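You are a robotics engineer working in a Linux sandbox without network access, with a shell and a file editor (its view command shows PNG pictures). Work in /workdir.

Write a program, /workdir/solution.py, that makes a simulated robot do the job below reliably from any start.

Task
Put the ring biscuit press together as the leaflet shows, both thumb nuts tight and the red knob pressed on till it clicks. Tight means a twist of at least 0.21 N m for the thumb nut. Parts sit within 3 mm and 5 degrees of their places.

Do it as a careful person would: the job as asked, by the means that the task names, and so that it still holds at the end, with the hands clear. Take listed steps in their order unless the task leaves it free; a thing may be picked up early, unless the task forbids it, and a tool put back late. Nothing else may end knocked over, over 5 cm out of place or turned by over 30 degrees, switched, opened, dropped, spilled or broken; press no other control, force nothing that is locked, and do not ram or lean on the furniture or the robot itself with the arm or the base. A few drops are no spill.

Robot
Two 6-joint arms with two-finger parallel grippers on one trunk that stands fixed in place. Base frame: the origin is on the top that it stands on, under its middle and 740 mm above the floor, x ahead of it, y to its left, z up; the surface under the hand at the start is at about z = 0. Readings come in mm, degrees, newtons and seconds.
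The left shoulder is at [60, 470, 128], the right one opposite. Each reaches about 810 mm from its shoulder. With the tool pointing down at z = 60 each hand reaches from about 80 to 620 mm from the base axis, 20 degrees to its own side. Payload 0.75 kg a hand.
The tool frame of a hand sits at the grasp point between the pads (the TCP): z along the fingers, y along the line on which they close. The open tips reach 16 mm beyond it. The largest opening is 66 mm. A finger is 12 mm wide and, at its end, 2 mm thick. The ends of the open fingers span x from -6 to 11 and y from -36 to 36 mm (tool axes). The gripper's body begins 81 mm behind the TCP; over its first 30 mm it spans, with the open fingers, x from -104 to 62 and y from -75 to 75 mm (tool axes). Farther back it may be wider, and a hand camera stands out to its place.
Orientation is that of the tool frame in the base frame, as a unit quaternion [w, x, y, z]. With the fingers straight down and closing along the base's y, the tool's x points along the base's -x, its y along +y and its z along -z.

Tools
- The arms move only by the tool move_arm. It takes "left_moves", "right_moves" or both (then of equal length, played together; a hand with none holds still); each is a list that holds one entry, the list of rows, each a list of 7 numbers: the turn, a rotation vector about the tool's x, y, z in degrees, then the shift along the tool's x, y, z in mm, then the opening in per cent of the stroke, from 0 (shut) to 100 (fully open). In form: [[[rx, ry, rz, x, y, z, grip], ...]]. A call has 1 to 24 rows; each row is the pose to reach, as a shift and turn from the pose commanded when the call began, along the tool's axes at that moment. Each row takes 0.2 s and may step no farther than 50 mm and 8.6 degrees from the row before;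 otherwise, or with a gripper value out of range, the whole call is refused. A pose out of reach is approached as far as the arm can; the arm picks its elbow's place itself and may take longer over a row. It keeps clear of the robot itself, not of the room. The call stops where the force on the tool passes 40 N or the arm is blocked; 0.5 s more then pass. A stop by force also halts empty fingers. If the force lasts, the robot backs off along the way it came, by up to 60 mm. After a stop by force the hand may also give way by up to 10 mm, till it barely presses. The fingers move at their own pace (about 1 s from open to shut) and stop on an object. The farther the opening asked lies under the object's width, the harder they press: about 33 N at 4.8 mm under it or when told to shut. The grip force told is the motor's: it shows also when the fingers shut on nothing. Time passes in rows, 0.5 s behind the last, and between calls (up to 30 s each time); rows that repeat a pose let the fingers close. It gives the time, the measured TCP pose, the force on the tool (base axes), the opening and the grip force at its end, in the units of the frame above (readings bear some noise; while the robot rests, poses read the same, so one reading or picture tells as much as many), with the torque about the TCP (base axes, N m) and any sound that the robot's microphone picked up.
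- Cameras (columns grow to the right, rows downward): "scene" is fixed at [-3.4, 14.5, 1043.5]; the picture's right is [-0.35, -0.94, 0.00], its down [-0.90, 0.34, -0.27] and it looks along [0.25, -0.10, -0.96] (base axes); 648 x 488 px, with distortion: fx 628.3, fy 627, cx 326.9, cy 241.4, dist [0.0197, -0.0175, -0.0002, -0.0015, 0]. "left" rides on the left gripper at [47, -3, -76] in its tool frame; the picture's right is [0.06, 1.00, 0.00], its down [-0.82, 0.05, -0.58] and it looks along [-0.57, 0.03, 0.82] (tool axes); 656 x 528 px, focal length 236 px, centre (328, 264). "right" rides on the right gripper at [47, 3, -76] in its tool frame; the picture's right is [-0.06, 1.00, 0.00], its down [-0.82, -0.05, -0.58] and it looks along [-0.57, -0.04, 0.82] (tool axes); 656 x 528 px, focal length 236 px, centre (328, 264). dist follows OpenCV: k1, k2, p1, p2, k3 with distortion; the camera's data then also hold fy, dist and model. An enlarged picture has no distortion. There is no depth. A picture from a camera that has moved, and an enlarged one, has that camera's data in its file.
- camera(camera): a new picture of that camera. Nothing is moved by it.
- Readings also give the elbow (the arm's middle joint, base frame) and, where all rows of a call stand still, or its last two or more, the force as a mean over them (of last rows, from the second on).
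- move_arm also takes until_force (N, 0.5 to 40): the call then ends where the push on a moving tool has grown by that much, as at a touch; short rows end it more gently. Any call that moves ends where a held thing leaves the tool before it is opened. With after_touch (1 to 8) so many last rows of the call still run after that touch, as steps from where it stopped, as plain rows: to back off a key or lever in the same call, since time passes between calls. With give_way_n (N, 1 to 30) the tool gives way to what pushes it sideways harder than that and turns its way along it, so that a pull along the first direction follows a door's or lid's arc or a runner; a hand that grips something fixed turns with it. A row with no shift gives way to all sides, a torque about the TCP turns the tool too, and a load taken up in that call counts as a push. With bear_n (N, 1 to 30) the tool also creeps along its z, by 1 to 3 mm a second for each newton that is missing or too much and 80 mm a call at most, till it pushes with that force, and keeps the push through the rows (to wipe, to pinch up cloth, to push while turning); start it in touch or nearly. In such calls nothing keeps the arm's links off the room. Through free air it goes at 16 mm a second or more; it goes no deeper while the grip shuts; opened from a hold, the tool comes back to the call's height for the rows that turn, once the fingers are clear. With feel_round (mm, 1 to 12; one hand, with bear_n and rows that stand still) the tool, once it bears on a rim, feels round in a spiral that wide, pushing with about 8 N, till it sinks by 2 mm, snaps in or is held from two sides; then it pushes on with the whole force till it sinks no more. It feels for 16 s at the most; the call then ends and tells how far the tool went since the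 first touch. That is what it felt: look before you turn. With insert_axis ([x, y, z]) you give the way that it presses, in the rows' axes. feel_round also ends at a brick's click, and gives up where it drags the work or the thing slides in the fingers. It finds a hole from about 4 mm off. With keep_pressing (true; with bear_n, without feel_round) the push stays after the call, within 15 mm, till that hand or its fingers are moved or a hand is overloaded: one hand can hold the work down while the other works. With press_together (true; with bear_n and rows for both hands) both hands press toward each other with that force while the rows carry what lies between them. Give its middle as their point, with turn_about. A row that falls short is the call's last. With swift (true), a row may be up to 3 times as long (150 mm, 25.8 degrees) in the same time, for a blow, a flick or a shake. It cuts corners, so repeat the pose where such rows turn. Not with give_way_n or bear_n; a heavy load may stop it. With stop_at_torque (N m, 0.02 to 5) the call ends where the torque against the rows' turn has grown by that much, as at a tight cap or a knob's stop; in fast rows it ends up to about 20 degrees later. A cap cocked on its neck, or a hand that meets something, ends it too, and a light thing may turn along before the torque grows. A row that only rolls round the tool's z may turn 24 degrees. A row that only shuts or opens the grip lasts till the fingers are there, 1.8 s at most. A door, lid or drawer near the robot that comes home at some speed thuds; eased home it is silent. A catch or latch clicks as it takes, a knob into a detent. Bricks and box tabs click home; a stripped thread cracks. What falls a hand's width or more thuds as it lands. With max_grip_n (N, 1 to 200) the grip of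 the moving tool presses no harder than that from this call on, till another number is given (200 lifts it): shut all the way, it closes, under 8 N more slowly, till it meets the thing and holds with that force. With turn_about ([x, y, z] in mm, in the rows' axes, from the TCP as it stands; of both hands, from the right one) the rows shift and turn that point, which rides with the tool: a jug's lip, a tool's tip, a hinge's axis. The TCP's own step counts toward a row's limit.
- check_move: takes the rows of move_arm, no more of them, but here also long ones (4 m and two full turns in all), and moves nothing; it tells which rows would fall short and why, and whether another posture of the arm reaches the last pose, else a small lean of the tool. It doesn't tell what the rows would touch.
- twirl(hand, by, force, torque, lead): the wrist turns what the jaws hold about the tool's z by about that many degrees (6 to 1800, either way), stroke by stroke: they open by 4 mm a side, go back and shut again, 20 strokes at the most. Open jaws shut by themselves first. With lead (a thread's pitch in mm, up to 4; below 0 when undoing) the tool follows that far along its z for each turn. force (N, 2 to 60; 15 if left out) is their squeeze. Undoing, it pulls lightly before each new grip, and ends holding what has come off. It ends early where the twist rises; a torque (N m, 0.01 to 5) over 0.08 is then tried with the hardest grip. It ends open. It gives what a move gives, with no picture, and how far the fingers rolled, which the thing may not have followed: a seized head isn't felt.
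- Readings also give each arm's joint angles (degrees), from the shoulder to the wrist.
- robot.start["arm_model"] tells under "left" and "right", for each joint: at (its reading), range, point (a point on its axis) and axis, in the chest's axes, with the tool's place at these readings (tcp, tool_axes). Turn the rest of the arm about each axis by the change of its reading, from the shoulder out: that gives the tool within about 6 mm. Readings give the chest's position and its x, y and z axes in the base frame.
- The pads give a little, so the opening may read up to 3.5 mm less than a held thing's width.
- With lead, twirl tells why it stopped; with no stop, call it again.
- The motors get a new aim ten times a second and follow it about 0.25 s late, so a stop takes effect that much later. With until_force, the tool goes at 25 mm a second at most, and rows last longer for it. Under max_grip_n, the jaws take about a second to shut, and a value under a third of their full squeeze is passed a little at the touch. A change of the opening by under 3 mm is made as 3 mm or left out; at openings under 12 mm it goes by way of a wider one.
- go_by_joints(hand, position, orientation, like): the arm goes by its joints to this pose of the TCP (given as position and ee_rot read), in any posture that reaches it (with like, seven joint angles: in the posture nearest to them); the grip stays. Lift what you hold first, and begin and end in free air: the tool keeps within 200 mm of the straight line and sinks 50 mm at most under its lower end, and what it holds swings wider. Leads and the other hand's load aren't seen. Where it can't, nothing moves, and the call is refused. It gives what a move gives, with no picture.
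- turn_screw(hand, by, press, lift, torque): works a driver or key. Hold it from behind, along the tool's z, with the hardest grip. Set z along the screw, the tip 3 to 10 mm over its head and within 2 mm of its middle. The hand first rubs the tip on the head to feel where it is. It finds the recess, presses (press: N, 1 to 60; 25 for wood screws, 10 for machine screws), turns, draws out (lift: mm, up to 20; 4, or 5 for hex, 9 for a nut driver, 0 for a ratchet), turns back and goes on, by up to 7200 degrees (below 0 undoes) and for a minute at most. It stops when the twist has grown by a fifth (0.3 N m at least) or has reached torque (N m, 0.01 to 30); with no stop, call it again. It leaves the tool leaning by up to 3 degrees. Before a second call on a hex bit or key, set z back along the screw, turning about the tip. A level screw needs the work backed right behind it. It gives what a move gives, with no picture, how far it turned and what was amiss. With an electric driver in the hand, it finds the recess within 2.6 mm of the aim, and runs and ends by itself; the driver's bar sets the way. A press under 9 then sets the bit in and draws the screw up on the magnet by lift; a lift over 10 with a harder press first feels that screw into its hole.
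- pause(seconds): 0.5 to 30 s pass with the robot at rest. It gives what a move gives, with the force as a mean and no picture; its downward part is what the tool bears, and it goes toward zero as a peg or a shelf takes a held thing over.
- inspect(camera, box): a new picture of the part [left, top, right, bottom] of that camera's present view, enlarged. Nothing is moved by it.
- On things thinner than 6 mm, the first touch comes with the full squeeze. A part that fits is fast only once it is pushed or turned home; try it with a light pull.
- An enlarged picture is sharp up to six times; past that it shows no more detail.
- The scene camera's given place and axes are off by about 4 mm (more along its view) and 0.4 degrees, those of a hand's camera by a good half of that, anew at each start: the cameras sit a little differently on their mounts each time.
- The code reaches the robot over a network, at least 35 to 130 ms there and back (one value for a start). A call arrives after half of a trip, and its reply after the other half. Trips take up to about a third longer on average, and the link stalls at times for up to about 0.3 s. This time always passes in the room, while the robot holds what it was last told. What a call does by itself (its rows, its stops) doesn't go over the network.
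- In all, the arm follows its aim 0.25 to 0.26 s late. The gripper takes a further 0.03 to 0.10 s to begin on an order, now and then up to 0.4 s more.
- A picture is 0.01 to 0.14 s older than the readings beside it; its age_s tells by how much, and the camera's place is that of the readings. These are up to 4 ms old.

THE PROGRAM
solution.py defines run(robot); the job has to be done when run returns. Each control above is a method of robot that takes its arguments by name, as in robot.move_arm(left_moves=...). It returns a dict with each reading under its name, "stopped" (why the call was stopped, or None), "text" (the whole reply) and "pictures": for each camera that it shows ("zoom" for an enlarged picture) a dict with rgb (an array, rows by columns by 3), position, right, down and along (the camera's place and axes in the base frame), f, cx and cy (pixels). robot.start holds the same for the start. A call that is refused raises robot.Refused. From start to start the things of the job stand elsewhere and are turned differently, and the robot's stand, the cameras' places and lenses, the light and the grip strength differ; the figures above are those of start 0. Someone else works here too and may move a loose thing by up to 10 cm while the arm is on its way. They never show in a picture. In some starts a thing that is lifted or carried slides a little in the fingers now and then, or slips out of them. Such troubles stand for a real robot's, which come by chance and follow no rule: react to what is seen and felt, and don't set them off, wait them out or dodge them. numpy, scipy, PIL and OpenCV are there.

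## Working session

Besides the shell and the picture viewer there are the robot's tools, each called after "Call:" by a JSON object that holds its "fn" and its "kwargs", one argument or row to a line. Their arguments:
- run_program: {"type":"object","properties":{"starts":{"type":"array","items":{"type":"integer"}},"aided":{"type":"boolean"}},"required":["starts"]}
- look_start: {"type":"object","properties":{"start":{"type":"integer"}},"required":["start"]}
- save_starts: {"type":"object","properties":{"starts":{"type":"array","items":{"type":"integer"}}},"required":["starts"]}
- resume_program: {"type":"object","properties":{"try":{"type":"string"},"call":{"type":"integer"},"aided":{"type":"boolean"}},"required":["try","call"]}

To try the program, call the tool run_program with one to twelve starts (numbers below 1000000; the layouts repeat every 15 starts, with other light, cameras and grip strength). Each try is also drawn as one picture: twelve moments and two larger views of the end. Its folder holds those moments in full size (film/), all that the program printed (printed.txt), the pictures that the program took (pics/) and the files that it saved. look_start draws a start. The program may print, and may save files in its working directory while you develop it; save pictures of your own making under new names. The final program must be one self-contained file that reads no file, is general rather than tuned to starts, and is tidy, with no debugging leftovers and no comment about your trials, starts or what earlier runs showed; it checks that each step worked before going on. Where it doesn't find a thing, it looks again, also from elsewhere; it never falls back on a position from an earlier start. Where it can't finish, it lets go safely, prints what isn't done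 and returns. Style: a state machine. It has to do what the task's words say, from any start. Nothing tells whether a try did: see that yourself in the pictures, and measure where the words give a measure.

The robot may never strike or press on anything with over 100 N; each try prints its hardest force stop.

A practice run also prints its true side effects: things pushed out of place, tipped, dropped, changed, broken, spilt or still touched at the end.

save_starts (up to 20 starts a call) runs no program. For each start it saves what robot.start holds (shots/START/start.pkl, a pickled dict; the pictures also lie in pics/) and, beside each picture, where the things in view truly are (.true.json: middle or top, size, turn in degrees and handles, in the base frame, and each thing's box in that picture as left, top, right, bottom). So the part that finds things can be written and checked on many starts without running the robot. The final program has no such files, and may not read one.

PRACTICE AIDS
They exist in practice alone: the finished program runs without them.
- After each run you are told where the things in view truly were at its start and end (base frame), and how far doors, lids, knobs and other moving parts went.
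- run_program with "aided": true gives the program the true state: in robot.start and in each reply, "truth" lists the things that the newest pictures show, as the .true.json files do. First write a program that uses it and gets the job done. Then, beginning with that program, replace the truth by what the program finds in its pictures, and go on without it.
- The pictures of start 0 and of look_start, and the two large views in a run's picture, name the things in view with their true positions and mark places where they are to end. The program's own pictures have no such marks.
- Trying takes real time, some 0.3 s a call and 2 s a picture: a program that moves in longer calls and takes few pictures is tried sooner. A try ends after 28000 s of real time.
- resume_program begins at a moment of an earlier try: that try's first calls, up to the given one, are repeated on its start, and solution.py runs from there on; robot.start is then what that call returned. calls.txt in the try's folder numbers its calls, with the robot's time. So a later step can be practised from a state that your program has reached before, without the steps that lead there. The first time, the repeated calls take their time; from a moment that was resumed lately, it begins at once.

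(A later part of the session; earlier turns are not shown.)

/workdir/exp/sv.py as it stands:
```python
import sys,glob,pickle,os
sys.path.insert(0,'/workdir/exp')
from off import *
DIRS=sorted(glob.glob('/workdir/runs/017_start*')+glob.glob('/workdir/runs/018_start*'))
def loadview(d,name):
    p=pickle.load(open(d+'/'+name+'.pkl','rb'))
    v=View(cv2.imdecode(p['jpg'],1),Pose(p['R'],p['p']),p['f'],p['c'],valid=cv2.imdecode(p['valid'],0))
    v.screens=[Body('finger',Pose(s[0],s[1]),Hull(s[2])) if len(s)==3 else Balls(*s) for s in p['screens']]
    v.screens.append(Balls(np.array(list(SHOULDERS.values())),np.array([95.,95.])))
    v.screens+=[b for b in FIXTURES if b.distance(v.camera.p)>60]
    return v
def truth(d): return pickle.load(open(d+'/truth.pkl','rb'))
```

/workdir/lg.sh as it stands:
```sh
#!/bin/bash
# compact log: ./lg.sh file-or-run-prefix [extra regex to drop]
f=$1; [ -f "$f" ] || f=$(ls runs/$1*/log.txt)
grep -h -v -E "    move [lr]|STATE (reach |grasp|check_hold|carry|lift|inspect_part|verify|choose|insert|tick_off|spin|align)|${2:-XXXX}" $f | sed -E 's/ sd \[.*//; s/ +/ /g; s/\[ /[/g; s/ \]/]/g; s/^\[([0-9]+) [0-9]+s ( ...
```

Call:
{"fn": "run_program", "kwargs": {
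  "starts": [7,12,14,8],
  "aided": true
}}

```text
start 7: the program ran to its end; ended at 866 s after 453 calls; force stops 0; side effects: none; picture: runs/020_start7/film.png
truly, at the start (base frame, mm): press stand middle [313.0, 26.0, 100.0], turned -89.0 degrees; catch dish middle [247.0, -160.0, 17.0], turned -90.0 degrees; wide yoke middle [207.0, 344.0, 13.0], turned -60.0 degrees; die cup middle [247.0, -240.0, 20.0], turned -90.0 degrees; ring die middle [112.0, -151.0, 15.0], turned -178.0 degrees; dough barrel middle [408.0, -226.0, 52.0], turned -72.0 degrees; plunger middle [272.0, -338.0, 72.0], turned -147.0 degrees; spacer sleeve middle [387.0, 348.0, 51.0], turned -91.0 degrees; spacer sleeve middle [386.0, 288.0, 51.0], turned -91.0 degrees; narrow bridge middle [305.0, 283.0, 14.0], turned -92.0 degrees; thumb nut middle [221.0, 177.0, 16.0], turned 132.0 degrees; thumb nut middle [301.0, 173.0, 16.0], turned -21.0 degrees; palm knob middle [325.0, -193.0, 24.0], turned 64.0 degrees; draining board middle [307.0, -230.0, 8.0], turned -90.0 degrees; press leaflet middle [581.0, 15.0, 133.0], turned -90.0 degrees; peg board middle [310.0, 275.0, 14.0], turned -91.0 degrees
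truly, at the end (base frame, mm): press stand middle [313.0, 25.0, 100.0], turned -89.0 degrees; catch dish middle [314.0, 26.0, 28.0], turned -49.0 degrees; wide yoke middle [313.0, 26.0, 80.0], turned 91.0 degrees; die cup middle [314.0, 26.0, 83.0], turned -76.0 degrees; dough barrel middle [314.0, 26.0, 124.0], turned -46.0 degrees; plunger middle [313.0, 25.0, 169.0], turned -159.0 degrees; spacer sleeve middle [314.0, -37.0, 127.0], turned -57.0 degrees; spacer sleeve middle [312.0, 87.0, 127.0], turned -117.0 degrees; narrow bridge middle [313.0, 25.0, 176.0], turned -89.0 degrees; thumb nut middle [314.0, -37.0, 190.0], turned -58.0 degrees; thumb nut middle [312.0, 87.0, 190.0], turned -104.0 degrees; palm knob middle [313.0, 25.0, 237.0], turned 42.0 degrees; tea towel middle [320.0, -527.0, 22.0], its own corners [[342.0, -442.0, 1.0], [265.0, -550.0, 1.0], [273.0, -612.0, 15.0], [410.0, -471.0, 1.0]], 23% lying open; peg board middle [310.0, 275.0, 14.0], turned -91.0 degrees; draining board middle [307.0, -230.0, 8.0], turned -90.0 degrees
A nut is tight: the twist was read as 0.45 N m.
A nut is tight: the twist was read as 0.43 N m.
The press is put together.

start 12: the program ran to its end; ended at 936 s after 502 calls; force stops 0; side effects: none; picture: runs/020_start12/film.png
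truly, at the start (base frame, mm): press stand middle [266.0, 14.0, 100.0], turned -89.0 degrees; catch dish middle [195.0, -160.0, 17.0], turned -90.0 degrees; wide yoke middle [136.0, 285.0, 12.0], turned 111.0 degrees; die cup middle [196.0, -240.0, 20.0], turned -90.0 degrees; ring die middle [196.0, -310.0, 23.0], turned -90.0 degrees; dough barrel middle [298.0, -125.0, 52.0], turned -35.0 degrees; plunger middle [363.0, -270.0, 72.0], turned 149.0 degrees; spacer sleeve middle [332.0, 345.0, 51.0], turned -90.0 degrees; spacer sleeve middle [332.0, 285.0, 51.0], turned -90.0 degrees; narrow bridge middle [267.0, 285.0, 14.0], turned -90.0 degrees; thumb nut middle [225.0, 174.0, 16.0], turned -139.0 degrees; thumb nut middle [374.0, 178.0, 12.0], turned -22.0 degrees; palm knob middle [266.0, -306.0, 24.0], turned -3.0 degrees; press leaflet middle [527.0, 20.0, 133.0], turned -90.0 degrees; draining board middle [255.0, -229.0, 8.0], turned -90.0 degrees; peg board middle [257.0, 270.0, 14.0], turned -90.0 degrees
truly, at the end (base frame, mm): press stand middle [266.0, 14.0, 100.0], turned -89.0 degrees; wide yoke middle [266.0, 14.0, 80.0], turned -89.0 degrees; die cup middle [267.0, 14.0, 83.0], turned -68.0 degrees; dough barrel middle [266.0, 14.0, 124.0], turned -37.0 degrees; plunger middle [266.0, 14.0, 169.0], turned -166.0 degrees; spacer sleeve middle [265.0, 76.0, 127.0], turned -77.0 degrees; spacer sleeve middle [267.0, -48.0, 127.0], turned -118.0 degrees; narrow bridge middle [266.0, 14.0, 176.0], turned -89.0 degrees; thumb nut middle [267.0, -48.0, 190.0], turned 65.0 degrees; thumb nut middle [265.0, 76.0, 190.0], turned -127.0 degrees; palm knob middle [266.0, 13.0, 237.0], turned 2.0 degrees; tea towel middle [270.0, -527.0, 22.0],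 its own corners [[292.0, -442.0, 1.0], [215.0, -550.0, 1.0], [223.0, -612.0, 15.0], [360.0, -471.0, 1.0]], 23% lying open; peg board middle [257.0, 270.0, 14.0], turned -90.0 degrees; draining board middle [255.0, -229.0, 8.0], turned -90.0 degrees
Trouble at the cup: the right arm: stopped in row 6 (right hand): the held thing left the tool; the commanded pose is now the measured one
Trouble at the sleeve: no clear way for the left arm
A nut is tight: the twist was read as 0.39 N m.
A nut is tight: the twist was read as 0.36 N m.
The press is put together.

start 14: the program ran to its end; ended at 916 s after 463 calls; force stops 0; side effects: none; picture: runs/020_start14/film.png
truly, at the start (base frame, mm): press stand middle [307.0, 20.0, 100.0], turned -90.0 degrees; catch dish middle [247.0, -160.0, 17.0], turned -90.0 degrees; wide yoke middle [224.0, 318.0, 13.0], turned 93.0 degrees; die cup middle [247.0, -240.0, 20.0], turned -90.0 degrees; ring die middle [244.0, -367.0, 15.0], turned -158.0 degrees; dough barrel middle [361.0, -123.0, 52.0], turned -44.0 degrees; plunger middle [408.0, -326.0, 72.0], turned 51.0 degrees; spacer sleeve middle [372.0, 327.0, 51.0], turned -95.0 degrees; spacer sleeve middle [368.0, 267.0, 51.0], turned -95.0 degrees; narrow bridge middle [303.0, 272.0, 14.0], turned -95.0 degrees; thumb nut middle [378.0, 206.0, 16.0], turned 103.0 degrees; thumb nut middle [430.0, 152.0, 8.0], turned 141.0 degrees; palm knob middle [456.0, -230.0, 21.0], turned 37.0 degrees; draining board middle [307.0, -230.0, 8.0], turned -90.0 degrees; press leaflet middle [577.0, 20.0, 133.0], turned -90.0 degrees; peg board middle [292.0, 258.0, 14.0], turned -95.0 degrees
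truly, at the end (base frame, mm): press stand middle [307.0, 20.0, 100.0], turned -90.0 degrees; catch dish middle [307.0, 21.0, 28.0], turned -60.0 degrees; wide yoke middle [308.0, 20.0, 80.0], turned -90.0 degrees; die cup middle [307.0, 21.0, 83.0], turned -79.0 degrees; ring die middle [307.0, 21.0, 90.0], turned 92.0 degrees; dough barrel middle [307.0, 21.0, 124.0], turned -29.0 degrees; plunger middle [307.0, 20.0, 169.0], turned 68.0 degrees; spacer sleeve middle [307.0, 82.0, 127.0], turned -128.0 degrees; spacer sleeve middle [307.0, -42.0, 127.0], turned -21.0 degrees; narrow bridge middle [307.0, 21.0, 176.0], turned 90.0 degrees; thumb nut middle [307.0, 82.0, 190.0], turned 61.0 degrees; thumb nut middle [307.0, -42.0, 190.0], turned 80.0 degrees; palm knob middle [307.0, 20.0, 237.0], turned 140.0 degrees; tea towel middle [320.0, -527.0, 22.0], its own corners [[342.0, -442.0, 1.0], [265.0, -550.0, 1.0], [273.0, -612.0, 15.0], [410.0, -471.0, 1.0]], 23% lying open; peg board middle [292.0, 258.0, 14.0], turned -95.0 degrees; draining board middle [307.0, -230.0, 8.0], turned -90.0 degrees
Trouble at the yoke: no way to take it
A nut is tight: the twist was read as 0.41 N m.
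A nut is tight: the twist was read as 0.49 N m.
The press is put together.

start 8: the program ran to its end; ended at 1056 s after 573 calls; force stops 0; side effects: none; picture: runs/020_start8/film.png
truly, at the start (base frame, mm): press stand middle [394.0, 24.0, 100.0], turned -85.0 degrees; catch dish middle [297.0, -160.0, 17.0], turned -90.0 degrees; wide yoke middle [242.0, 372.0, 12.0], turned 144.0 degrees; die cup middle [297.0, -240.0, 20.0], turned -90.0 degrees; ring die middle [297.0, -310.0, 23.0], turned -90.0 degrees; dough barrel middle [404.0, -147.0, 52.0], turned 3.0 degrees; plunger middle [560.0, -286.0, 12.0], turned -89.0 degrees; spacer sleeve middle [430.0, 352.0, 51.0], turned -91.0 degrees; spacer sleeve middle [429.0, 292.0, 51.0], turned -91.0 degrees; narrow bridge middle [237.0, 264.0, 13.0], turned 8.0 degrees; thumb nut middle [249.0, 184.0, 16.0], turned 60.0 degrees; thumb nut middle [474.0, 196.0, 11.0], turned -49.0 degrees; palm knob middle [436.0, -218.0, 24.0], turned -30.0 degrees; draining board middle [357.0, -230.0, 8.0], turned -90.0 degrees; press leaflet middle [628.0, 59.0, 133.0], turned -90.0 degrees; peg board middle [354.0, 278.0, 14.0], turned -91.0 degrees
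truly, at the end (base frame, mm): press stand middle [471.0, -25.0, 102.0], turned -81.0 degrees; catch dish middle [471.0, -26.0, 30.0], turned -40.0 degrees; wide yoke middle [472.0, -25.0, 82.0], turned 99.0 degrees; die cup middle [472.0, -24.0, 85.0], turned 174.0 degrees; dough barrel middle [472.0, -22.0, 126.0], turned 28.0 degrees; plunger middle [472.0, -21.0, 171.0], turned -107.0 degrees; spacer sleeve middle [481.0, -86.0, 132.0], turned -157.0 degrees; spacer sleeve middle [462.0, 37.0, 128.0], turned -108.0 degrees; narrow bridge middle [471.0, -22.0, 178.0], turned -81.0 degrees; thumb nut middle [481.0, -83.0, 199.0], turned -152.0 degrees; thumb nut middle [462.0, 39.0, 191.0], turned -114.0 degrees; palm knob middle [436.0, -218.0, 24.0], turned -30.0 degrees; draining board middle [357.0, -230.0, 8.0], turned -90.0 degrees; press leaflet middle [633.0, 61.0, 133.0], turned -89.0 degrees; peg board middle [354.0, 278.0, 14.0], turned -91.0 degrees
Trouble at the yoke: the left arm: stopped in row 24 (left hand): the held thing left the tool; the commanded pose is now the measured one
A nut is tight: the twist was read as 0.41 N m.
Trouble at the nut: the hand lost its hold on it: stopped in row 7 (right hand): the held thing left the tool; the commanded pose is now the measured one
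Trouble at the nut: the hand lost its hold on it: None
Trouble at the nut: the hand lost its hold on it: None
Trouble at the nut: the hand lost its hold on it: None
Trouble at the nut: the right arm: stopped in row 8 (right hand): the arm was blocked; the commanded pose is now the measured one
Trouble at the nut: the hand lost its hold on it: None
Trouble at the nut: the hand lost its hold on it: None
Not done: nut, knob.
```

```bash
cd /workdir; cat /tmp/d1.txt
./lg.sh 020_start8 "in hand|truth|turned" | awk 'NR<400' | grep -v -E "fit .*_(stand) .*score 0.[6-9]" | cut -c1-180 | head -150
```

```text
15 91s knob:none | plunger q0.55 g0.1 s e18 t84/84 | die q0.54 g1.7 r e13 t1/0 | barrel q0.52 g0.6 r e15 t1/0
16 89s 
17 84s 
18 77s 
19 86s X-knob q0.48 g1.5 r e9 t2/19 | X-barrel q0.53 g1.0 s e664 t79/88
20 79s X-dish q0.83 g2.5 s e2 t179/0
21 69s X-leaflet q0.17 g0.7 s e405 t0/0 hid | yoke:none!!
23 86s leaflet q0.45 g1.5 s e9 t0/0 | knob q0.61 g1.7 s e9 t4/0
24 97s 
25 90s knob q0.61 g1.7 s e8 t4/0
26 76s yoke q0.21 g0.6 l e17 t1/0 hid
28 69s X-knob q0.53 g1.6 r e2 t43/0 | X-dish q0.74 g2.2 s e7 t180/0 | nut q0.76 g1.1 s e10 t3/0 | X-barrel q0.38 g1.1 r e400 t5/52
0 1 STATE rise ('dish', 0)
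2 7 STATE survey ('dish', 0)
22 74 find stand stand [396 19 98] tilt 0 q 0.69 g 7.0 scene
22 109 find leaflet leaflet [631 56 133] tilt 0 q 0.63 g 9.7 right
22 126 find board board [358 273 0] tilt 0 q 0.78 g 8.7 scene
22 143 find board board [357 -235 1] tilt 0 q 0.90 g 8.3 scene
22 160 find knob knob [436 -221 25] tilt 3 q 0.61 g 2.1 right
22 184 find cup cup [296 -241 21] tilt 1 q 0.74 g 8.7 right
22 205 find yoke yoke [245 371 12] tilt 6 q 0.77 g 4.8 left
22 229 find bridge bridge [239 261 11] tilt 4 q 0.84 g 7.3 left
22 248 find dish dish [296 -163 19] tilt 0 q 0.80 g 8.2 scene
22 270 find plunger plunger [559 -291 11] tilt 97 q 0.73 g 1.3 scene
22 287 find sleeve sleeve [435 349 49] tilt 180 q 0.87 g 7.8 left
22 303 find sleeve sleeve [433 288 49] tilt 0 q 0.86 g 5.6 left
22 324 find die die [296 -314 23] tilt 4 q 0.59 g 4.3 scene
22 341 find nut nut [250 180 15] tilt 4 q 0.76 g 5.8 left
22 360 find nut nut [476 191 11] tilt 37 q 0.73 g 3.7 scene
22 384 find barrel barrel [404 -152 52] tilt 0 q 0.63 g 3.7 scene
22 384 world: stand [395 19 100] tilt 0; knob [436 -221 25] tilt 3 (e3 t0); cup [296 -241 21] tilt 1 (e1 t0); yoke [245 371 12] tilt 6 (e3 t5); bridge [239 261 11] tilt 4 (e4 t5); 
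22 386 STATE search ('dish', 0)
22 391 plan dish [296 -163 19] tilt 0 right seat cost 2.0 pad [0 0 17] lean 52 pick q [74 32 98 -44 85 138] put q [70 42 77 -63 55 102] at [395.2 19.32 19]
27 440 fit f005_inspect_part_dish ['right'] score 0.70 n 561 shift [4.11 4.79 8.06] turn [1.15 -1.73 0.01]
27 440 weigh dish [301 -158 27] tilt 2 q 0.68 g 5.0
27 442 find dish dish [323 -174 19] tilt 6 q 0.41 g 0.7 right
28 448 fit f006_inspect_part_dish ['right'] score 0.29 n 619 shift [-2.76 2.49 0.15] turn [2.14 0.97 0.21]
28 448 weigh dish [321 -172 20] tilt 5 q 0.24 g -0.5
34 466 fit f007_check_hold_dish ['right'] score 0.77 n 391 shift [-0.4 -0.65 -1] turn [0.06 -0.08 0.01]
37 486 fit f008_align_dish ['right', 'left'] score 0.84 n 242 shift [0.06 -0.04 -0.2] turn [0.01 0.31 -0]
42 501 gate 4 offset [0 0 0] height -0.2 True
46 511 fit f010_verify_dish ['right', 'left'] score 0.84 n 235 shift [-0.08 -0.46 -0.14] turn [-0.21 0.08 -0]
46 511 placed [0.49 -0.13 18.86] tilt 0.2
46 512 plan yoke [245 371 12] tilt 6 left seat cost 6.0 pad [0 0 11.05] lean 15 pick q [-31 -5 140 3 55 3] put q [-50 35 66 -9 68 -141] at [395.2 19.32 75]
50 532 fit f013_inspect_part_yoke ['left'] score 0.77 n 447 shift [1.07 -0.79 0.48] turn [0.35 0.71 -0.01]
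50 533 weigh yoke [246 370 13] tilt 5 q 0.74 g 2.3
50 534 find yoke yoke [246 370 12] tilt 5 q 0.73 g 1.9 left
58 558 fit f014_check_hold_yoke ['left'] score 0.73 n 423 shift [0.02 0.25 -1.25] turn [-0.54 -0.14 -0.23]
59 572 STOPPED stopped in row 24 (left hand): the held thing left the tool; the commanded pose is now the measured one
59 572 SOUND heard thud
59 572 TROUBLE carry the left arm: stopped in row 24 (left hand): the held thing left the tool; the commanded pose is now the measured one
59 572 STATE recover ('yoke', 0)
60 575 STATE survey ('yoke', 0)
81 637 weigh leaflet [640 53 139] tilt 1 q 0.49 g 9.5
81 638 weigh board [356 277 6] tilt 0 q 0.84 g 9.7
81 638 weigh board [357 -232 2] tilt 0 q 0.88 g 8.8
81 639 weigh knob [436 -222 24] tilt 3 q 0.63 g 3.1
81 639 weigh cup [297 -242 19] tilt 1 q 0.72 g 8.2
81 640 weigh bridge [239 261 12] tilt 4 q 0.82 g 7.2
81 641 weigh plunger [559 -291 11] tilt 97 q 0.73 g 1.7
81 641 weigh sleeve [436 348 48] tilt 179 q 0.87 g 6.9
81 642 weigh sleeve [433 287 49] tilt 0 q 0.85 g 5.1
81 642 weigh die [296 -314 23] tilt 3 q 0.59 g 4.5
81 643 weigh nut [250 180 15] tilt 3 q 0.73 g 5.4
81 643 weigh nut [476 191 11] tilt 36 q 0.74 g 3.6
81 644 weigh barrel [404 -152 52] tilt 0 q 0.63 g 3.7
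81 650 find yoke yoke [321 114 19] tilt 13 q 0.71 g 1.2 scene
81 650 world: stand [395 19 100] tilt 0; dish [395 19 28] tilt 0 (e5 t0); knob [436 -222 24] tilt 3 (e4 t0); cup [297 -242 19] tilt 1 (e2 t0); bridge [239 261 12] tilt 4 (e4 t5); p
81 651 STATE search ('yoke', 0)
81 653 plan yoke [321 114 19] tilt 13 left seat cost 6.2 pad [0 0 11.05] lean 15 pick q [-63 29 90 21 70 24] put q [-50 35 66 -9 68 -141] at [395.2 19.32 75]
85 705 fit f019_inspect_part_yoke ['left'] score 0.82 n 418 shift [0.9 2.23 -1.41] turn [0.86 -7.91 0.37]
85 705 weigh yoke [322 117 17] tilt 21 q 0.78 g 4.7
91 725 fit f020_check_hold_yoke ['left'] score 0.79 n 432 shift [0.03 0.23 0.39] turn [0.3 0.11 0.21]
95 766 fit f021_align_yoke ['left', 'right'] score 0.53 n 639 shift [1.23 0.25 2.41] turn [-1 1.59 0.14]
95 767 fit f021_align_yoke ['left', 'right'] score 0.52 n 634 shift [1.07 -0.17 2.95] turn [-1.26 1.77 -1.08]
100 788 gate 125 offset [0 0 0] height 118.1 True
105 812 gate 107 offset [0 0 0] height 105.7 False
108 824 fit f023_align_yoke ['left', 'right'] score 0.62 n 645 shift [-0.49 -0.15 -1.37] turn [0.68 -0.22 -0.1]
110 836 gate 107 offset [0 0 0] height 100.7 True
115 855 fit f025_verify_yoke ['left', 'right'] score 0.78 n 606 shift [0.32 0.14 -0.34] turn [0.03 0.22 0.1]
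115 855 placed [-0.12 0.31 74.66] tilt 0.2
115 856 plan cup [297 -242 19] tilt 1 right seat cost 1.3 pad [0 0 24.5] lean 45 pick q [19 5 138 65 49 -127] put q [68 37 70 -47 60 84] at [395.2 19.32 71]
121 889 fit f028_inspect_part_cup ['right'] score 0.74 n 635 shift [-0.76 1.67 0.93] turn [0.48 -0.49 0]
121 889 weigh cup [296 -240 20] tilt 0 q 0.74 g 6.0
121 891 find cup cup [296 -240 19] tilt 1 q 0.74 g 3.9 right
127 914 fit f029_check_hold_cup ['right'] score 0.74 n 536 shift [1.06 -0.19 0.56] turn [0.18 -0.13 0.05]
127 914 STATE set_aside ('cup', 0)
128 924 STATE put_down ('cup', 0)
129 927 fit f030_put_down_cup ['right'] score 0.74 n 518 shift [0.04 -0.04 0.02] turn [-0.03 0.08 -0]
133 942 plan cup [181 -234 11] tilt 0 right seat cost 1.4 pad [0 0 24.5] lean 45 pick q [30 2 145 59 56 -139] put q [68 37 70 -47 60 84] at [395.2 19.32 71]
136 952 fit f032_inspect_part_cup ['right'] score 0.71 n 718 shift [-0.48 -0.02 0.56] turn [-0.58 -0.26 0]
136 952 weigh cup [181 -234 12] tilt 0 q 0.71 g 5.9
136 954 find cup cup [180 -233 11] tilt 0 q 0.74 g 3.8 right
142 975 fit f033_check_hold_cup ['right'] score 0.74 n 509 shift [1.06 0.41 0.32] turn [0.1 0.23 0.05]
146 1005 fit f034_align_cup ['right', 'left'] score 0.72 n 381 shift [-0.38 -0.07 -0.04] turn [-0.2 0.26 -0.03]
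149 1019 gate 14 offset [0.34 0.05 0] height 5.7 True
154 1032 fit f036_verify_cup ['right', 'left'] score 0.75 n 336 shift [1.12 0.8 -0.3] turn [0.16 0.06 0]
154 1032 placed [-0.75 1.17 70.7] tilt 0.2
154 1033 plan die [296 -314 23] tilt 3 right seat cost 0.4 pad [-0 0 27] lean 30 pick q [15 -11 149 53 34 -96] put q [64 40 57 -28 69 67] at [395.2 19.32 74.5]
158 1053 fit f039_inspect_part_die ['right'] score 0.66 n 439 shift [1.93 2.45 -0.09] turn [-3.4 0.84 0.02]
158 1053 weigh die [298 -312 23] tilt 1 q 0.48 g 2.3
158 1055 find die die [298 -312 23] tilt 1 q 0.60 g 2.2 right
164 1072 fit f040_check_hold_die ['right'] score 0.61 n 463 shift [0.66 -0.52 -0.03] turn [-0.4 -0.21 -0.03]
168 1102 fit f041_align_die ['right', 'left'] score 0.69 n 297 shift [-0.96 -0.62 0.42] turn [1.06 -0.31 -0.07]
171 1114 gate 19.5 offset [1.13 0.74 0] height 11.4 True
176 1129 fit f043_verify_die ['right', 'left'] score 0.69 n 124 shift [0.85 0.67 0.56] turn [0.07 -0.71 0]
176 1129 placed [-0.61 1.08 75.06] tilt 0.7
176 1130 plan barrel [404 -152 52] tilt 0 right seat cost 0.1 pad [-0 0 66] lean 30 pick q [39 11 110 19 32 -34] put q [51 30 65 16 58 -34] at [395.2 19.32 79]
180 1156 fit f046_inspect_part_barrel ['right'] score 0.69 n 387 shift [0.48 1.93 -0.38] turn [0.16 0 0]
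180 1157 weigh barrel [404 -150 52] tilt 0 q 0.47 g 2.0
180 1158 find barrel barrel [404 -150 51] tilt 0 q 0.48 g 1.5 right
186 1178 fit f047_check_hold_barrel ['right'] score 0.76 n 331 shift [0.55 -0.62 0.21] turn [-0.14 0.12 -0]
189 1198 fit f048_align_barrel ['right', 'left'] score 0.76 n 339 shift [0.01 -0.23 0.22] turn [0.08 -0.03 -0.01]
192 1210 gate 25 offset [1.16 0.89 0] height 19.3 True
198 1240 gate 15 offset [0 0 0] height 13.5 False
201 1249 fit f050_align_barrel ['right', 'left'] score 0.65 n 339 shift [0.17 0.7 -0.11] turn [0.07 0.02 0.04]
207 1272 gate 15 offset [0 0 0] height 9.8 True
212 1285 fit f052_verify_barrel ['right', 'left'] score 0.69 n 330 shift [0.46 1.06 0.73] turn [-0.07 -0.05 0]
212 1286 placed [-0.97 0.57 79.73] tilt 0.1
212 1286 plan plunger [559 -291 11] tilt 97 right seat cost 3.9 pad [0 0 85] lean 98 pick q [19 47 58 -0 75 20] put q [76 49 63 -98 90 112] at [395.2 19.32 104.5]
217 1311 fit f055_inspect_part_plunger ['right'] score 0.74 n 257 shift [1.16 -1.72 -1.79] turn [0.01 -1.04 0.29]
217 1312 weigh plunger [560 -293 10] tilt 96 q 0.65 g 2.8
217 1313 find plunger plunger [562 -293 11] tilt 94 q 0.43 g 0.8 right
223 1331 fit f056_check_hold_plunger ['right'] score 0.69 n 100 shift [-0.21 -0.85 0.27] turn [-0.22 0.08 -0.26]
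227 1354 fit f057_align_plunger ['right', 'left'] score 0.77 n 242 shift [-0.74 0.08 -2.94] turn [-0 0.13 -0.04]
230 1368 gate 62.5 offset [0.64 0.87 0] height 54.7 True
235 1388 fit f059_verify_plunger ['right', 'left'] score 0.74 n 148 shift [0.32 0.2 0.66] turn [-0.06 0.01 0]
235 1388 placed [-0.12 0.31 105.16] tilt 0.1
235 1388 plan sleeve [433 287 49] tilt 0 left seat cost 0.1 pad [-0 0 68] lean 23 pick q [-25 4 117 -6 37 14] put q [-49 16 85 -3 57 9] at [390.68 81.15 85]
239 1407 fit f062_inspect_part_sleeve ['left'] score 0.84 n 263 shift [0.33 1.46 1.16] turn [-0.37 0.21 -0]
239 1407 weigh sleeve [433 288 50] tilt 0 q 0.82 g 5.0
245 1423 fit f063_check_hold_sleeve ['left'] score 0.79 n 208 shift [0.46 -0.14 0.01] turn [0.03 0.34 0.01]
248 1439 fit f064_align_sleeve ['left', 'right'] score 0.80 n 151 shift [0.04 -0.02 -0.2] turn [-0.23 -0.13 -0]
251 1451 gate 115 offset [0 0 0] height 107.4 True
254 1459 gate 97 offset [0 0 0] height 92.1 True
259 1480 fit f066_verify_sleeve ['left', 'right'] score 0.82 n 214 shift [0.05 -0.04 -0.36] turn [0.08 -0 -0]
259 1480 placed [-62.01 0.05 84.64] tilt 0.1
259 1481 plan sleeve [436 348 48] tilt 179 left seat cost 1.4 pad [0 0 68] lean 52 pick q [-42 20 108 53 76 -128] put q [-70 35 67 53 59 -80] at [399.72 -42.52 85]
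264 1507 fit f069_inspect_part_sleeve ['left'] score 0.89 n 210 shift [-1.96 1.81 1.3] turn [0.53 0.15 0]
264 1507 weigh sleeve [434 350 50] tilt 180 q 0.87 g 5.0
270 1522 fit f070_check_hold_sleeve ['left'] score 0.98 n 136 shift [-0.18 0.1 0.54] turn [-1.09 0.51 -0]
273 1544 fit f071_align_sleeve ['left', 'right'] score 0.73 n 173 shift [-1.33 0.37 -0.05] turn [-0.09 -0.98 0.01]
279 1563 gate 115 offset [0 0 0] height 106.7 True
283 1575 gate 97 offset [0 0 0] height 87.9 True
288 1599 fit f073_verify_sleeve ['left', 'right'] score 0.79 n 233 shift [0.1 -0.24 -0.1] turn [0.15 -0.14 0]
288 1599 placed [62.14 0.2 84.9] tilt 0.2
288 1599 plan bridge [239 261 12] tilt 4 left seat cost 1.1 pad [0 0 11.97] lean 30 pick q [-73 -3 146 53 43 -122] put q [-47 25 68 -20 65 44] at [395.2 19.32 170]
292 1622 fit f076_inspect_part_bridge ['left'] score 0.86 n 305 shift [1.17 -0.21 1.11] turn [1.03 -1.89 1.21]
292 1622 weigh bridge [240 261 13] tilt 6 q 0.82 g 2.5
298 1639 fit f077_check_hold_bridge ['left'] score 0.87 n 193 shift [0.32 0.08 -0.41] turn [0.4 0.2 0.29]
302 1663 fit f078_align_stand ['left'] score 0.58 n 13 shift [0.68 -1.35 0.02] turn [-0 -0 -0.01]
302 1664 fit f079_align_bridge ['right'] score 0.74 n 217 shift [0.54 0.29 0.68] turn [0.02 1.96 0.07]
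309 1689 gate 62.5 offset [0.39 0.11 0] height 57.9 True
312 1693 gate 30 offset [0 0 0] height 22.3 True
315 1700 gate 12 offset [0 0 0] height 7.3 True
320 1710 fit f080_verify_bridge ['left', 'right'] score 0.75 n 458 shift [-0.12 0.13 -0.37] turn [0.06 0.02 0.07]
320 1710 placed [-0.14 -0.11 169.63] tilt 0.1
320 1711 plan nut [476 191 11] tilt 36 left seat cost 0.1 pad [0 0 12] lean 38 pick q [-37 38 72 9 72 -32] put q [-48 6 94 -7 43 12] at [390.68 81.15 189]
324 1727 fit f083_inspect_part_nut ['left'] score 0.60 n 290 shift [-1.61 0.7 2.42] turn [0.36 0.81 -0.04]
324 1727 weigh nut [475 192 13] tilt 37 q 0.59 g 2.4
324 1728 find nut nut [475 192 11] tilt 37 q 0.69 g 1.7 left
330 1740 fit f084_check_hold_nut ['left'] score 0.57 n 245 shift [1.56 0.4 -3.12] turn [-0.37 -0.97 -0.01]
```

View /workdir/runs/020_start8/film.png

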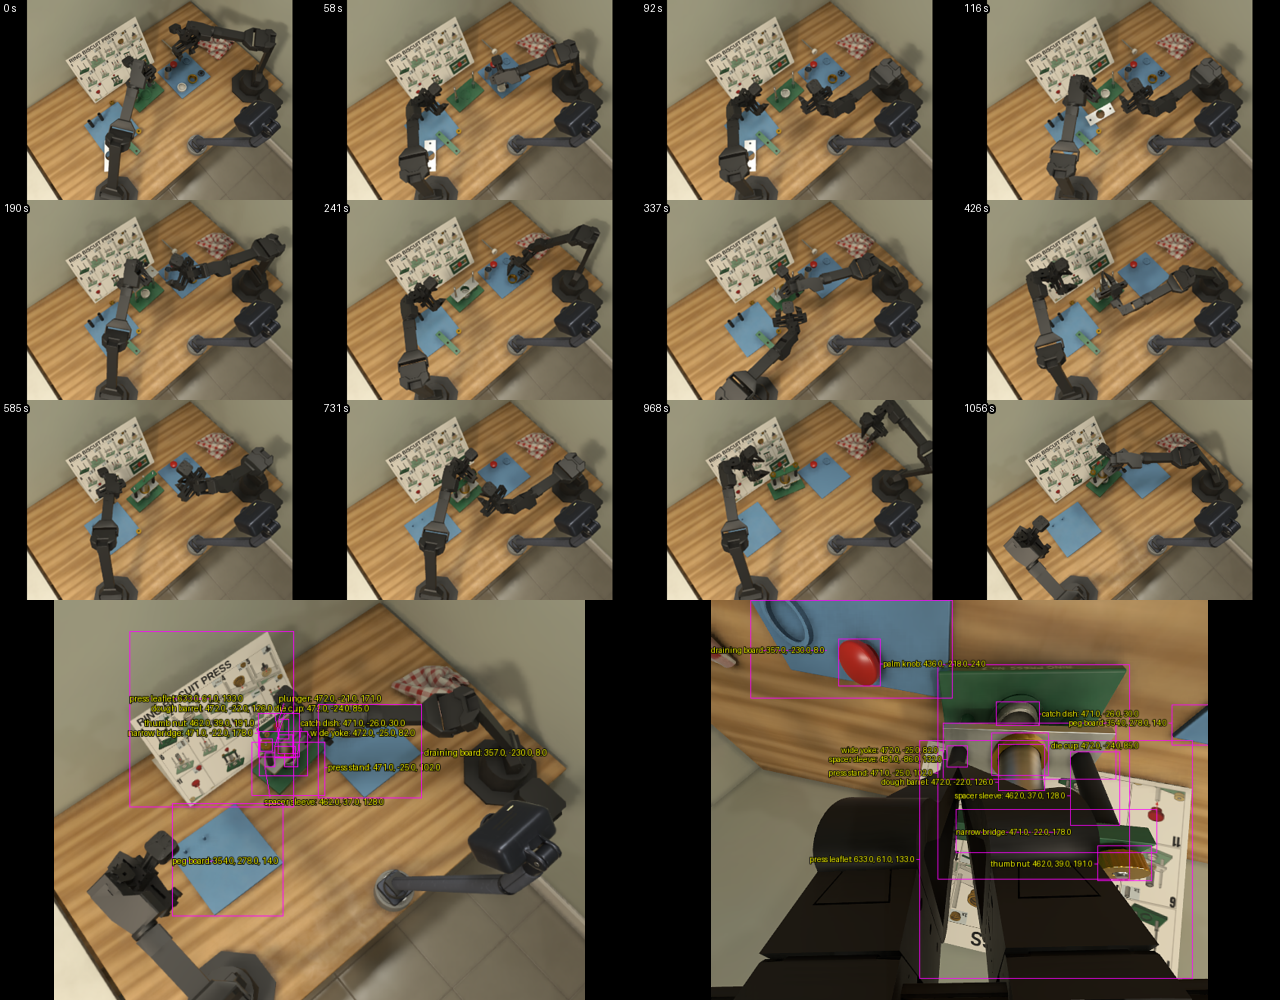

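```bash
cd /workdir && grep END runs/020*/log.txt; awk -F'[][ ]' '$2>=395' runs/020_start8/log.txt | grep -v -E "weigh|truth|in hand" | sed -E 's/ +/ /g; s/\[ /[/g; s/ sd .*//' | cut -c1-170 | head -120
```

```text
runs/020_start12/log.txt:[502 936s 2446] END cpu 335
runs/020_start14/log.txt:[463 916s 2361] END cpu 324
runs/020_start7/log.txt:[453 866s 2338] END cpu 275
runs/020_start8/log.txt:[573 1056s 2593] END cpu 379
[396 735s 2026] move l 6 to [398.37 -14.02 237.51] err [-1.16 0.82 1.21] [-0.01 -0.35 0.03] F [6.4 -7.2 1.5] w 35.5
[396 735s 2026] STATE verify ('nut', 1)
[398 735s 2030] fit f097_verify_stand ['left'] score 0.81 n 268 shift [-0.37 -0.41 0.25] turn [0.03 0.04 0.03]
[398 735s 2030] fit f098_verify_stand ['right'] score 0.65 n 1319 shift [0.03 0.05 -0.12] turn [-0.02 0.11 -0.01]
[398 735s 2031] fit f097_verify_nut ['left', 'right'] score 0.77 n 163 shift [0.22 -0.49 -0.01] turn [-0.4 -0.48 -0. ]
[398 735s 2031] placed [62.56 0.25 188.99] tilt 0.6
[398 735s 2031] STATE choose ('nut', 1)
[398 735s 2031] STATE reach_nut ('nut', 1)
[399 741s 2037] move l 9 to [443.04 108.11 290.97] err [0.91 1.07 2.93] [-0.23 -0.27 0.09] F [0.4 -0.9 1.9] w 35.5
[401 750s 2047] move r 29 to [399.72 -42.52 241.5 ] err [-210.14 -303.25 -224.29] [-8.02 -12.53 -11.01] F [3.6 4.1 -1.3] w 37.6
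[402 750s 2049] fit f099_reach_nut_stand ['right'] score 0.00 n 0 shift [0. 0. 0.] turn [0. 0. 0.]
[402 750s 2049] fit f099_reach_nut_stand ['right'] score 0.00 n 0 shift [0. 0. 0.] turn [0. 0. 0.]
[404 758s 2056] move r 37 to [399.72 -42.52 201.5 ] err [5.26 -8.27 8.79] [-1.23 -2.14 0.11] F [-3.9 -4.4 -1.5] w 37.6
[404 758s 2056] turning right lean 15 first -240.0 arc 135.0
[404 758s 2056] STATE spin ('nut', 1)
[405 759s 2057] move r 2 to [399.72 -42.52 201.5 ] err [3.62 -2.77 6.64] [-0.39 -1.62 -0.52] F [5.9 6.1 2.1] w 37.6
[406 760s 2058] move r 1 to [399.72 -42.52 201.5 ] err [2.65 -1.18 6.4 ] [0.47 -1.18 -0.28] F [6.1 6.8 3.1] w 37.6
[408 765s 2066] turned 135.0 twist -0.00 []
[408 765s 2066] STATE spin ('nut', 1)
[409 766s 2067] move r 1 to [399.72 -42.52 201.03] err [1.5 -0.31 12.64] [0.96 -1.33 0.26] F [1.6 0.5 -0.1] w 38.3
[410 768s 2068] move r 2 to [399.72 -42.52 201.03] err [0.94 0.64 5.96] [0.56 -0.63 0.11] F [4.9 5.2 0.7] w 38.3
[412 772s 2078] turned 270.0 twist -0.02 []
[412 772s 2078] STATE spin ('nut', 1)
[413 773s 2079] move r 1 to [399.72 -42.52 200.56] err [1.79 0.72 17.58] [2.1 -2.04 -0.16] F [0.8 1.4 1.5] w 38.0
[414 774s 2080] move r 2 to [399.72 -42.52 200.56] err [-0.58 -2.09 6.42] [0.31 -0.43 0.02] F [-0.5 -0.8 0.8] w 38.0
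[416 779s 2091] turned 405.0 twist -0.02 []
[416 779s 2091] STATE spin ('nut', 1)
[417 782s 2099] STOPPED stopped in row 7 (right hand): the held thing left the tool; the commanded pose is now the measured one
[417 782s 2099] TROUBLE spin the hand lost its hold on it: stopped in row 7 (right hand): the held thing left the tool; the commanded pose is now the measured one
[417 782s 2099] STATE recover ('nut', 1)
[418 783s 2101] STATE survey ('nut', 1)
[419 787s 2113] move l 14 to [290.04 419.74 290.52] err [-4.13 0.2 3. ] [-0.77 -1.32 0.07] F [4.5 -0.1 2.2] w 66.1
[420 792s 2121] move r 21 to [290.04 -419.74 290.52] err [-7.99 4.49 -5.63] [2.92 -1.45 -1.5 ] F [5.2 -0.2 2.5] w 38.0
[437 792s 2144] fit f100_survey_stand ['scene'] score 0.76 n 884 shift [31.77 -29.68 -0.8 ] turn [0.05 -0.17 -26.95]
[437 792s 2146] fit f101_survey_stand ['left'] score 0.70 n 697 shift [0.21 -0.61 0.77] turn [-0.1 0.16 0.03]
[437 792s 2147] fit f102_survey_stand ['right'] score 0.72 n 575 shift [2.46 0.37 -0.62] turn [0.07 -0.19 -0.32]
[437 792s 2152] world: stand [427. -10. 100.] tilt 0; dish [427. -11. 28.] tilt 0 (e6 t0); yoke [427. -10. 80.] tilt 0 (e5 t0); cup [429. -10. 82.] tilt 0 (e5 t0); die [4
[437 792s 2153] STATE search ('nut', 1)
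[437 792s 2153] STATE choose ('nut', 1)
[437 792s 2153] STATE reach_nut ('nut', 1)
[438 811s 2171] move l 15 to [446.22 83.32 290.97] err [-2.77 -5.16 -4.45] [1.12 0.29 -0.1 ] F [-6.2 4.7 -3. ] w 66.1
[440 818s 2181] move r 19 to [402.9 -67.31 241.5 ] err [-232.07 -285.45 -221.55] [-4.78 -8.54 -8.38] F [4.4 3.2 -1.1] w 38.0
[441 818s 2182] fit f103_reach_nut_stand ['right'] score 0.00 n 0 shift [0. 0. 0.] turn [0. 0. 0.]
[441 818s 2182] fit f103_reach_nut_stand ['right'] score 0.00 n 0 shift [0. 0. 0.] turn [0. 0. 0.]
[443 826s 2194] move r 37 to [402.9 -67.31 200.09] err [-7.83 1.36 8.8 ] [-0.35 0.4 -0.54] F [-12. -11.8 -4.7] w 36.2
[443 826s 2194] turning right lean 10 first -225.0 arc 172.5
[443 826s 2194] STATE spin ('nut', 1)
[444 827s 2198] move r 1 to [402.9 -67.31 200.09] err [-5.51 -0.62 18.46] [0.69 -0.86 0.11] F [-2.9 -2.7 5.7] w 35.6
[445 829s 2202] move r 2 to [402.9 -67.31 200.09] err [-1.09 -3.59 17.98] [0.91 -1.1 0.29] F [-7.7 -9.8 11.8] w 34.9
[446 831s 2210] TROUBLE spin the hand lost its hold on it: None
[446 831s 2210] STATE recover ('nut', 1)
[447 832s 2212] STATE survey ('nut', 1)
[448 836s 2216] move l 15 to [290.04 419.74 290.52] err [-2.95 0.15 3.13] [-0.91 -0.96 -0.56] F [5.7 0.1 2.7] w 66.1
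[450 844s 2225] move r 31 to [290.04 -419.74 290.52] err [2.72 -8. -6.78] [0.23 -2.2 -1.5 ] F [4.6 -0.4 3.9] w 38.0
[467 844s 2245] fit f104_survey_stand ['scene'] score 0.72 n 881 shift [10.7 -8.78 -1.01] turn [-0.01 -0.17 8.08]
[467 844s 2246] fit f105_survey_stand ['left'] score 0.71 n 657 shift [-0.3 -0.33 -0.12] turn [0.02 0.13 0.03]
[467 844s 2248] fit f106_survey_stand ['right'] score 0.75 n 585 shift [2.06 0.54 -0.39] turn [0.12 -0.06 -0.16]
[467 844s 2252] world: stand [437. -19. 100.] tilt 0; dish [437. -19. 28.] tilt 0 (e6 t0); yoke [438. -19. 80.] tilt 0 (e6 t0); cup [439. -18. 82.] tilt 0 (e5 t0); die [4
[467 844s 2253] STATE search ('nut', 1)
[467 844s 2253] STATE choose ('nut', 1)
[467 844s 2253] STATE reach_nut ('nut', 1)
[468 861s 2264] move l 15 to [465.01 72.01 290.97] err [-1.56 -6.58 -8.41] [1.33 0.49 -0.2 ] F [-8.1 4.7 -3.4] w 66.1
[470 868s 2271] move r 19 to [421.69 -78.62 241.5 ] err [-89.63 -106.68 -80.26] [-1.68 -1.26 -5.18] F [3.3 3.2 -0.7] w 38.0
[471 868s 2273] fit f107_reach_nut_stand ['right'] score 0.82 n 181 shift [-0.99 1.22 0.87] turn [0.07 -0.05 0.05]
[472 870s 2276] move r 15 to [421.69 -78.62 200.09] err [-9.14 -19.19 42.13] [-0.05 -0.68 -0.75] F [-4.2 -3.5 -1.9] w 38.0
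[472 870s 2276] turning right lean 10 first -232.5 arc 157.5
[472 870s 2276] STATE spin ('nut', 1)
[473 871s 2277] move r 6 to [421.69 -78.62 200.09] err [-11.74 -22.59 47.81] [-0.22 -0.55 -0.47] F [3.2 2. 0.6] w 38.0
[474 872s 2278] move r 7 to [421.69 -78.62 200.09] err [-17.41 -29.98 74. ] [1.36 -2.19 -0.48] F [-1.7 -1.6 -0.3] w 38.0
[475 875s 2281] TROUBLE spin the hand lost its hold on it: None
[475 875s 2281] STATE recover ('nut', 1)
[476 876s 2283] STATE survey ('nut', 1)
[478 878s 2286] move r 26 to [290.04 -419.74 290.52] err [90.76 304. 20.93] [-1.8 2.78 -97.78] F [1.6 1.9 -0.8] w 66.1
[479 883s 2291] move l 16 to [290.04 419.74 290.52] err [-3.96 0.01 0.4 ] [-0.93 -0.64 -0.28] F [4.5 -0.7 3.5] w 66.1
[481 887s 2295] move r 21 to [290.04 -419.74 290.52] err [18.56 344.5 -42.71] [-1.75 -8.83 -71.38] F [2.2 8. 3.3] w 66.1
[495 887s 2314] fit f108_survey_stand ['scene'] score 0.72 n 839 shift [0.22 -0.32 -1.08] turn [-0.02 -0.17 0.02]
[495 887s 2315] fit f109_survey_stand ['left'] score 0.71 n 657 shift [0.38 -0.09 -0.08] turn [-0.03 0.04 0.06]
[495 887s 2316] fit f110_survey_stand ['right'] score 0.73 n 542 shift [1. -0.95 -0.71] turn [-0.08 -0.17 0.03]
[495 887s 2319] world: stand [437. -19. 100.] tilt 0; dish [437. -19. 28.] tilt 0 (e6 t0); yoke [438. -19. 80.] tilt 0 (e6 t0); cup [439. -18. 82.] tilt 0 (e5 t0); die [4
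[495 887s 2320] STATE search ('nut', 1)
[495 887s 2320] STATE choose ('nut', 1)
[495 887s 2320] STATE reach_nut ('nut', 1)
[496 902s 2331] move l 15 to [465.01 72.01 290.97] err [-0.86 -7.59 -8.11] [1.26 0.51 -0.02] F [-8.6 4.6 -4.6] w 66.1
[498 907s 2337] move r 29 to [421.69 -78.62 241.5 ] err [-34.77 109.21 -117.97] [13.17 -23.52 -108.97] F [0. 0.8 0.7] w 38.0
[499 907s 2339] fit f111_reach_nut_stand ['right'] score 0.71 n 762 shift [0.26 -1.46 -2.41] turn [-0.67 0.3 0.16]
[501 912s 2353] move r 21 to [421.69 -78.62 200.09] err [-36.36 19.76 -9.91] [12.35 -16.15 -89.5 ] F [3.2 8.1 1.6] w 38.0
[501 912s 2353] turning right lean 10 first -232.5 arc 157.5
[501 912s 2353] STATE spin ('nut', 1)
[503 916s 2358] move r 18 to [421.69 -78.62 200.09] err [-40.25 36.9 -17.19] [19.23 -25.55 -132.57] F [4.6 10. 2.4] w 38.0
[505 922s 2364] move r 25 to [421.69 -78.62 200.09] err [-38.82 4.89 -5.05] [12.05 -11.39 -70.48] F [2.2 6. 1.3] w 37.8
[506 924s 2368] TROUBLE spin the hand lost its hold on it: None
[506 924s 2368] STATE recover ('nut', 1)
[507 926s 2369] STATE survey ('nut', 1)
[508 930s 2373] move l 16 to [290.04 419.74 290.52] err [-4.43 0.53 -0.75] [-0.86 -0.53 -0.17] F [3.9 0.4 1.5] w 66.1
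[510 936s 2380] move r 40 to [290.04 -419.74 290.52] err [2.42 396.13 -224.14] [8.3 0.64 -127.42] F [1.2 3. 1.3] w 38.0
[511 939s 2388] STOPPED stopped in row 8 (right hand): the arm was blocked; the commanded pose is now the measured one
[511 939s 2388] move r 29 to [290.04 -419.74 290.52] err [66.63 361.59 -262.5 ] [11.97 7.15 -172.08] F [3.5 4.2 3.1] w 38.0
[511 939s 2388] TROUBLE survey the right arm: stopped in row 8 (right hand): the arm was blocked; the commanded pose is now the measured one
[511 939s 2388] STATE recover ('nut', 1)
[511 939s 2388] STATE survey ('nut', 1)
[513 949s 2401] move r 38 to [290.04 -419.74 290.52] err [-12.36 -1.04 -26.09] [5.55 0.74 0.67] F [5.2 -1.1 2.2] w 38.0
[514 951s 2403] move r 2 to [290.04 -419.74 290.52] err [-10.18 -1.03 -28.7 ] [4.91 2.44 0.97] F [-3.9 -0.6 -4.1] w 38.0
[531 951s 2423] fit f112_survey_stand ['scene'] score 0.69 n 882 shift [0.46 -0.36 -0.92] turn [0.03 -0.08 0.19]
[531 951s 2425] fit f113_survey_stand ['left'] score 0.69 n 660 shift [0.35 0.35 0.21] turn [0.05 0.06 0.12]
[531 951s 2426] fit f114_survey_stand ['right'] score 0.69 n 488 shift [2.61 -0.66 -0.01] turn [-0.2 -0.1 -0.23]
[531 951s 2431] world: stand [437. -19. 100.] tilt 0; dish [437. -19. 28.] tilt 0 (e6 t0); yoke [438. -19. 80.] tilt 0 (e6 t0); cup [439. -18. 82.] tilt 0 (e5 t0); die [4
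[531 951s 2432] STATE search ('nut', 1)
[531 951s 2432] STATE choose ('nut', 1)
[531 951s 2432] STATE reach_nut ('nut', 1)
[532 968s 2448] move l 15 to [465.01 72.01 290.97] err [1.45 -6.34 -11.03] [0.98 1.19 -0.19] F [-7.2 3.7 -2. ] w 66.1
[534 975s 2455] move r 18 to [421.69 -78.62 241.5 ] err [-240.6 -293.62 -229.4 ] [-9.56 -5.08 -4.55] F [4.1 2.9 -1. ] w 38.0
[535 975s 2457] fit f115_reach_nut_stand ['right'] score 0.00 n 0 shift [0. 0. 0.] turn [0. 0. 0.]
[535 975s 2457] fit f115_reach_nut_stand ['right'] score 0.00 n 0 shift [0. 0. 0.] turn [0. 0. 0.]
[537 983s 2469] move r 38 to [421.69 -78.62 200.09] err [3.5 -22.91 -20.17] [-3.33 6.2 1.52] F [-2.5 -11.3 3.2] w 35.6
[537 983s 2469] turning right lean 10 first -232.5 arc 157.5
[537 983s 2469] STATE spin ('nut', 1)
[538 985s 2475] move r 3 to [421.69 -78.62 200.09] err [12.44 -30.28 -15.76] [-3.55 4.81 -1.38] F [5.1 -8.2 2.3] w 36.2
[539 987s 2479] move r 6 to [421.69 -78.62 200.09] err [-4.43 -8.08 -17.05] [-2.31 3.98 2.15] F [5.1 5.7 1. ] w 38.0
[540 990s 2482] TROUBLE spin the hand lost its hold on it: None
[540 990s 2482] STATE recover ('nut', 1)
```

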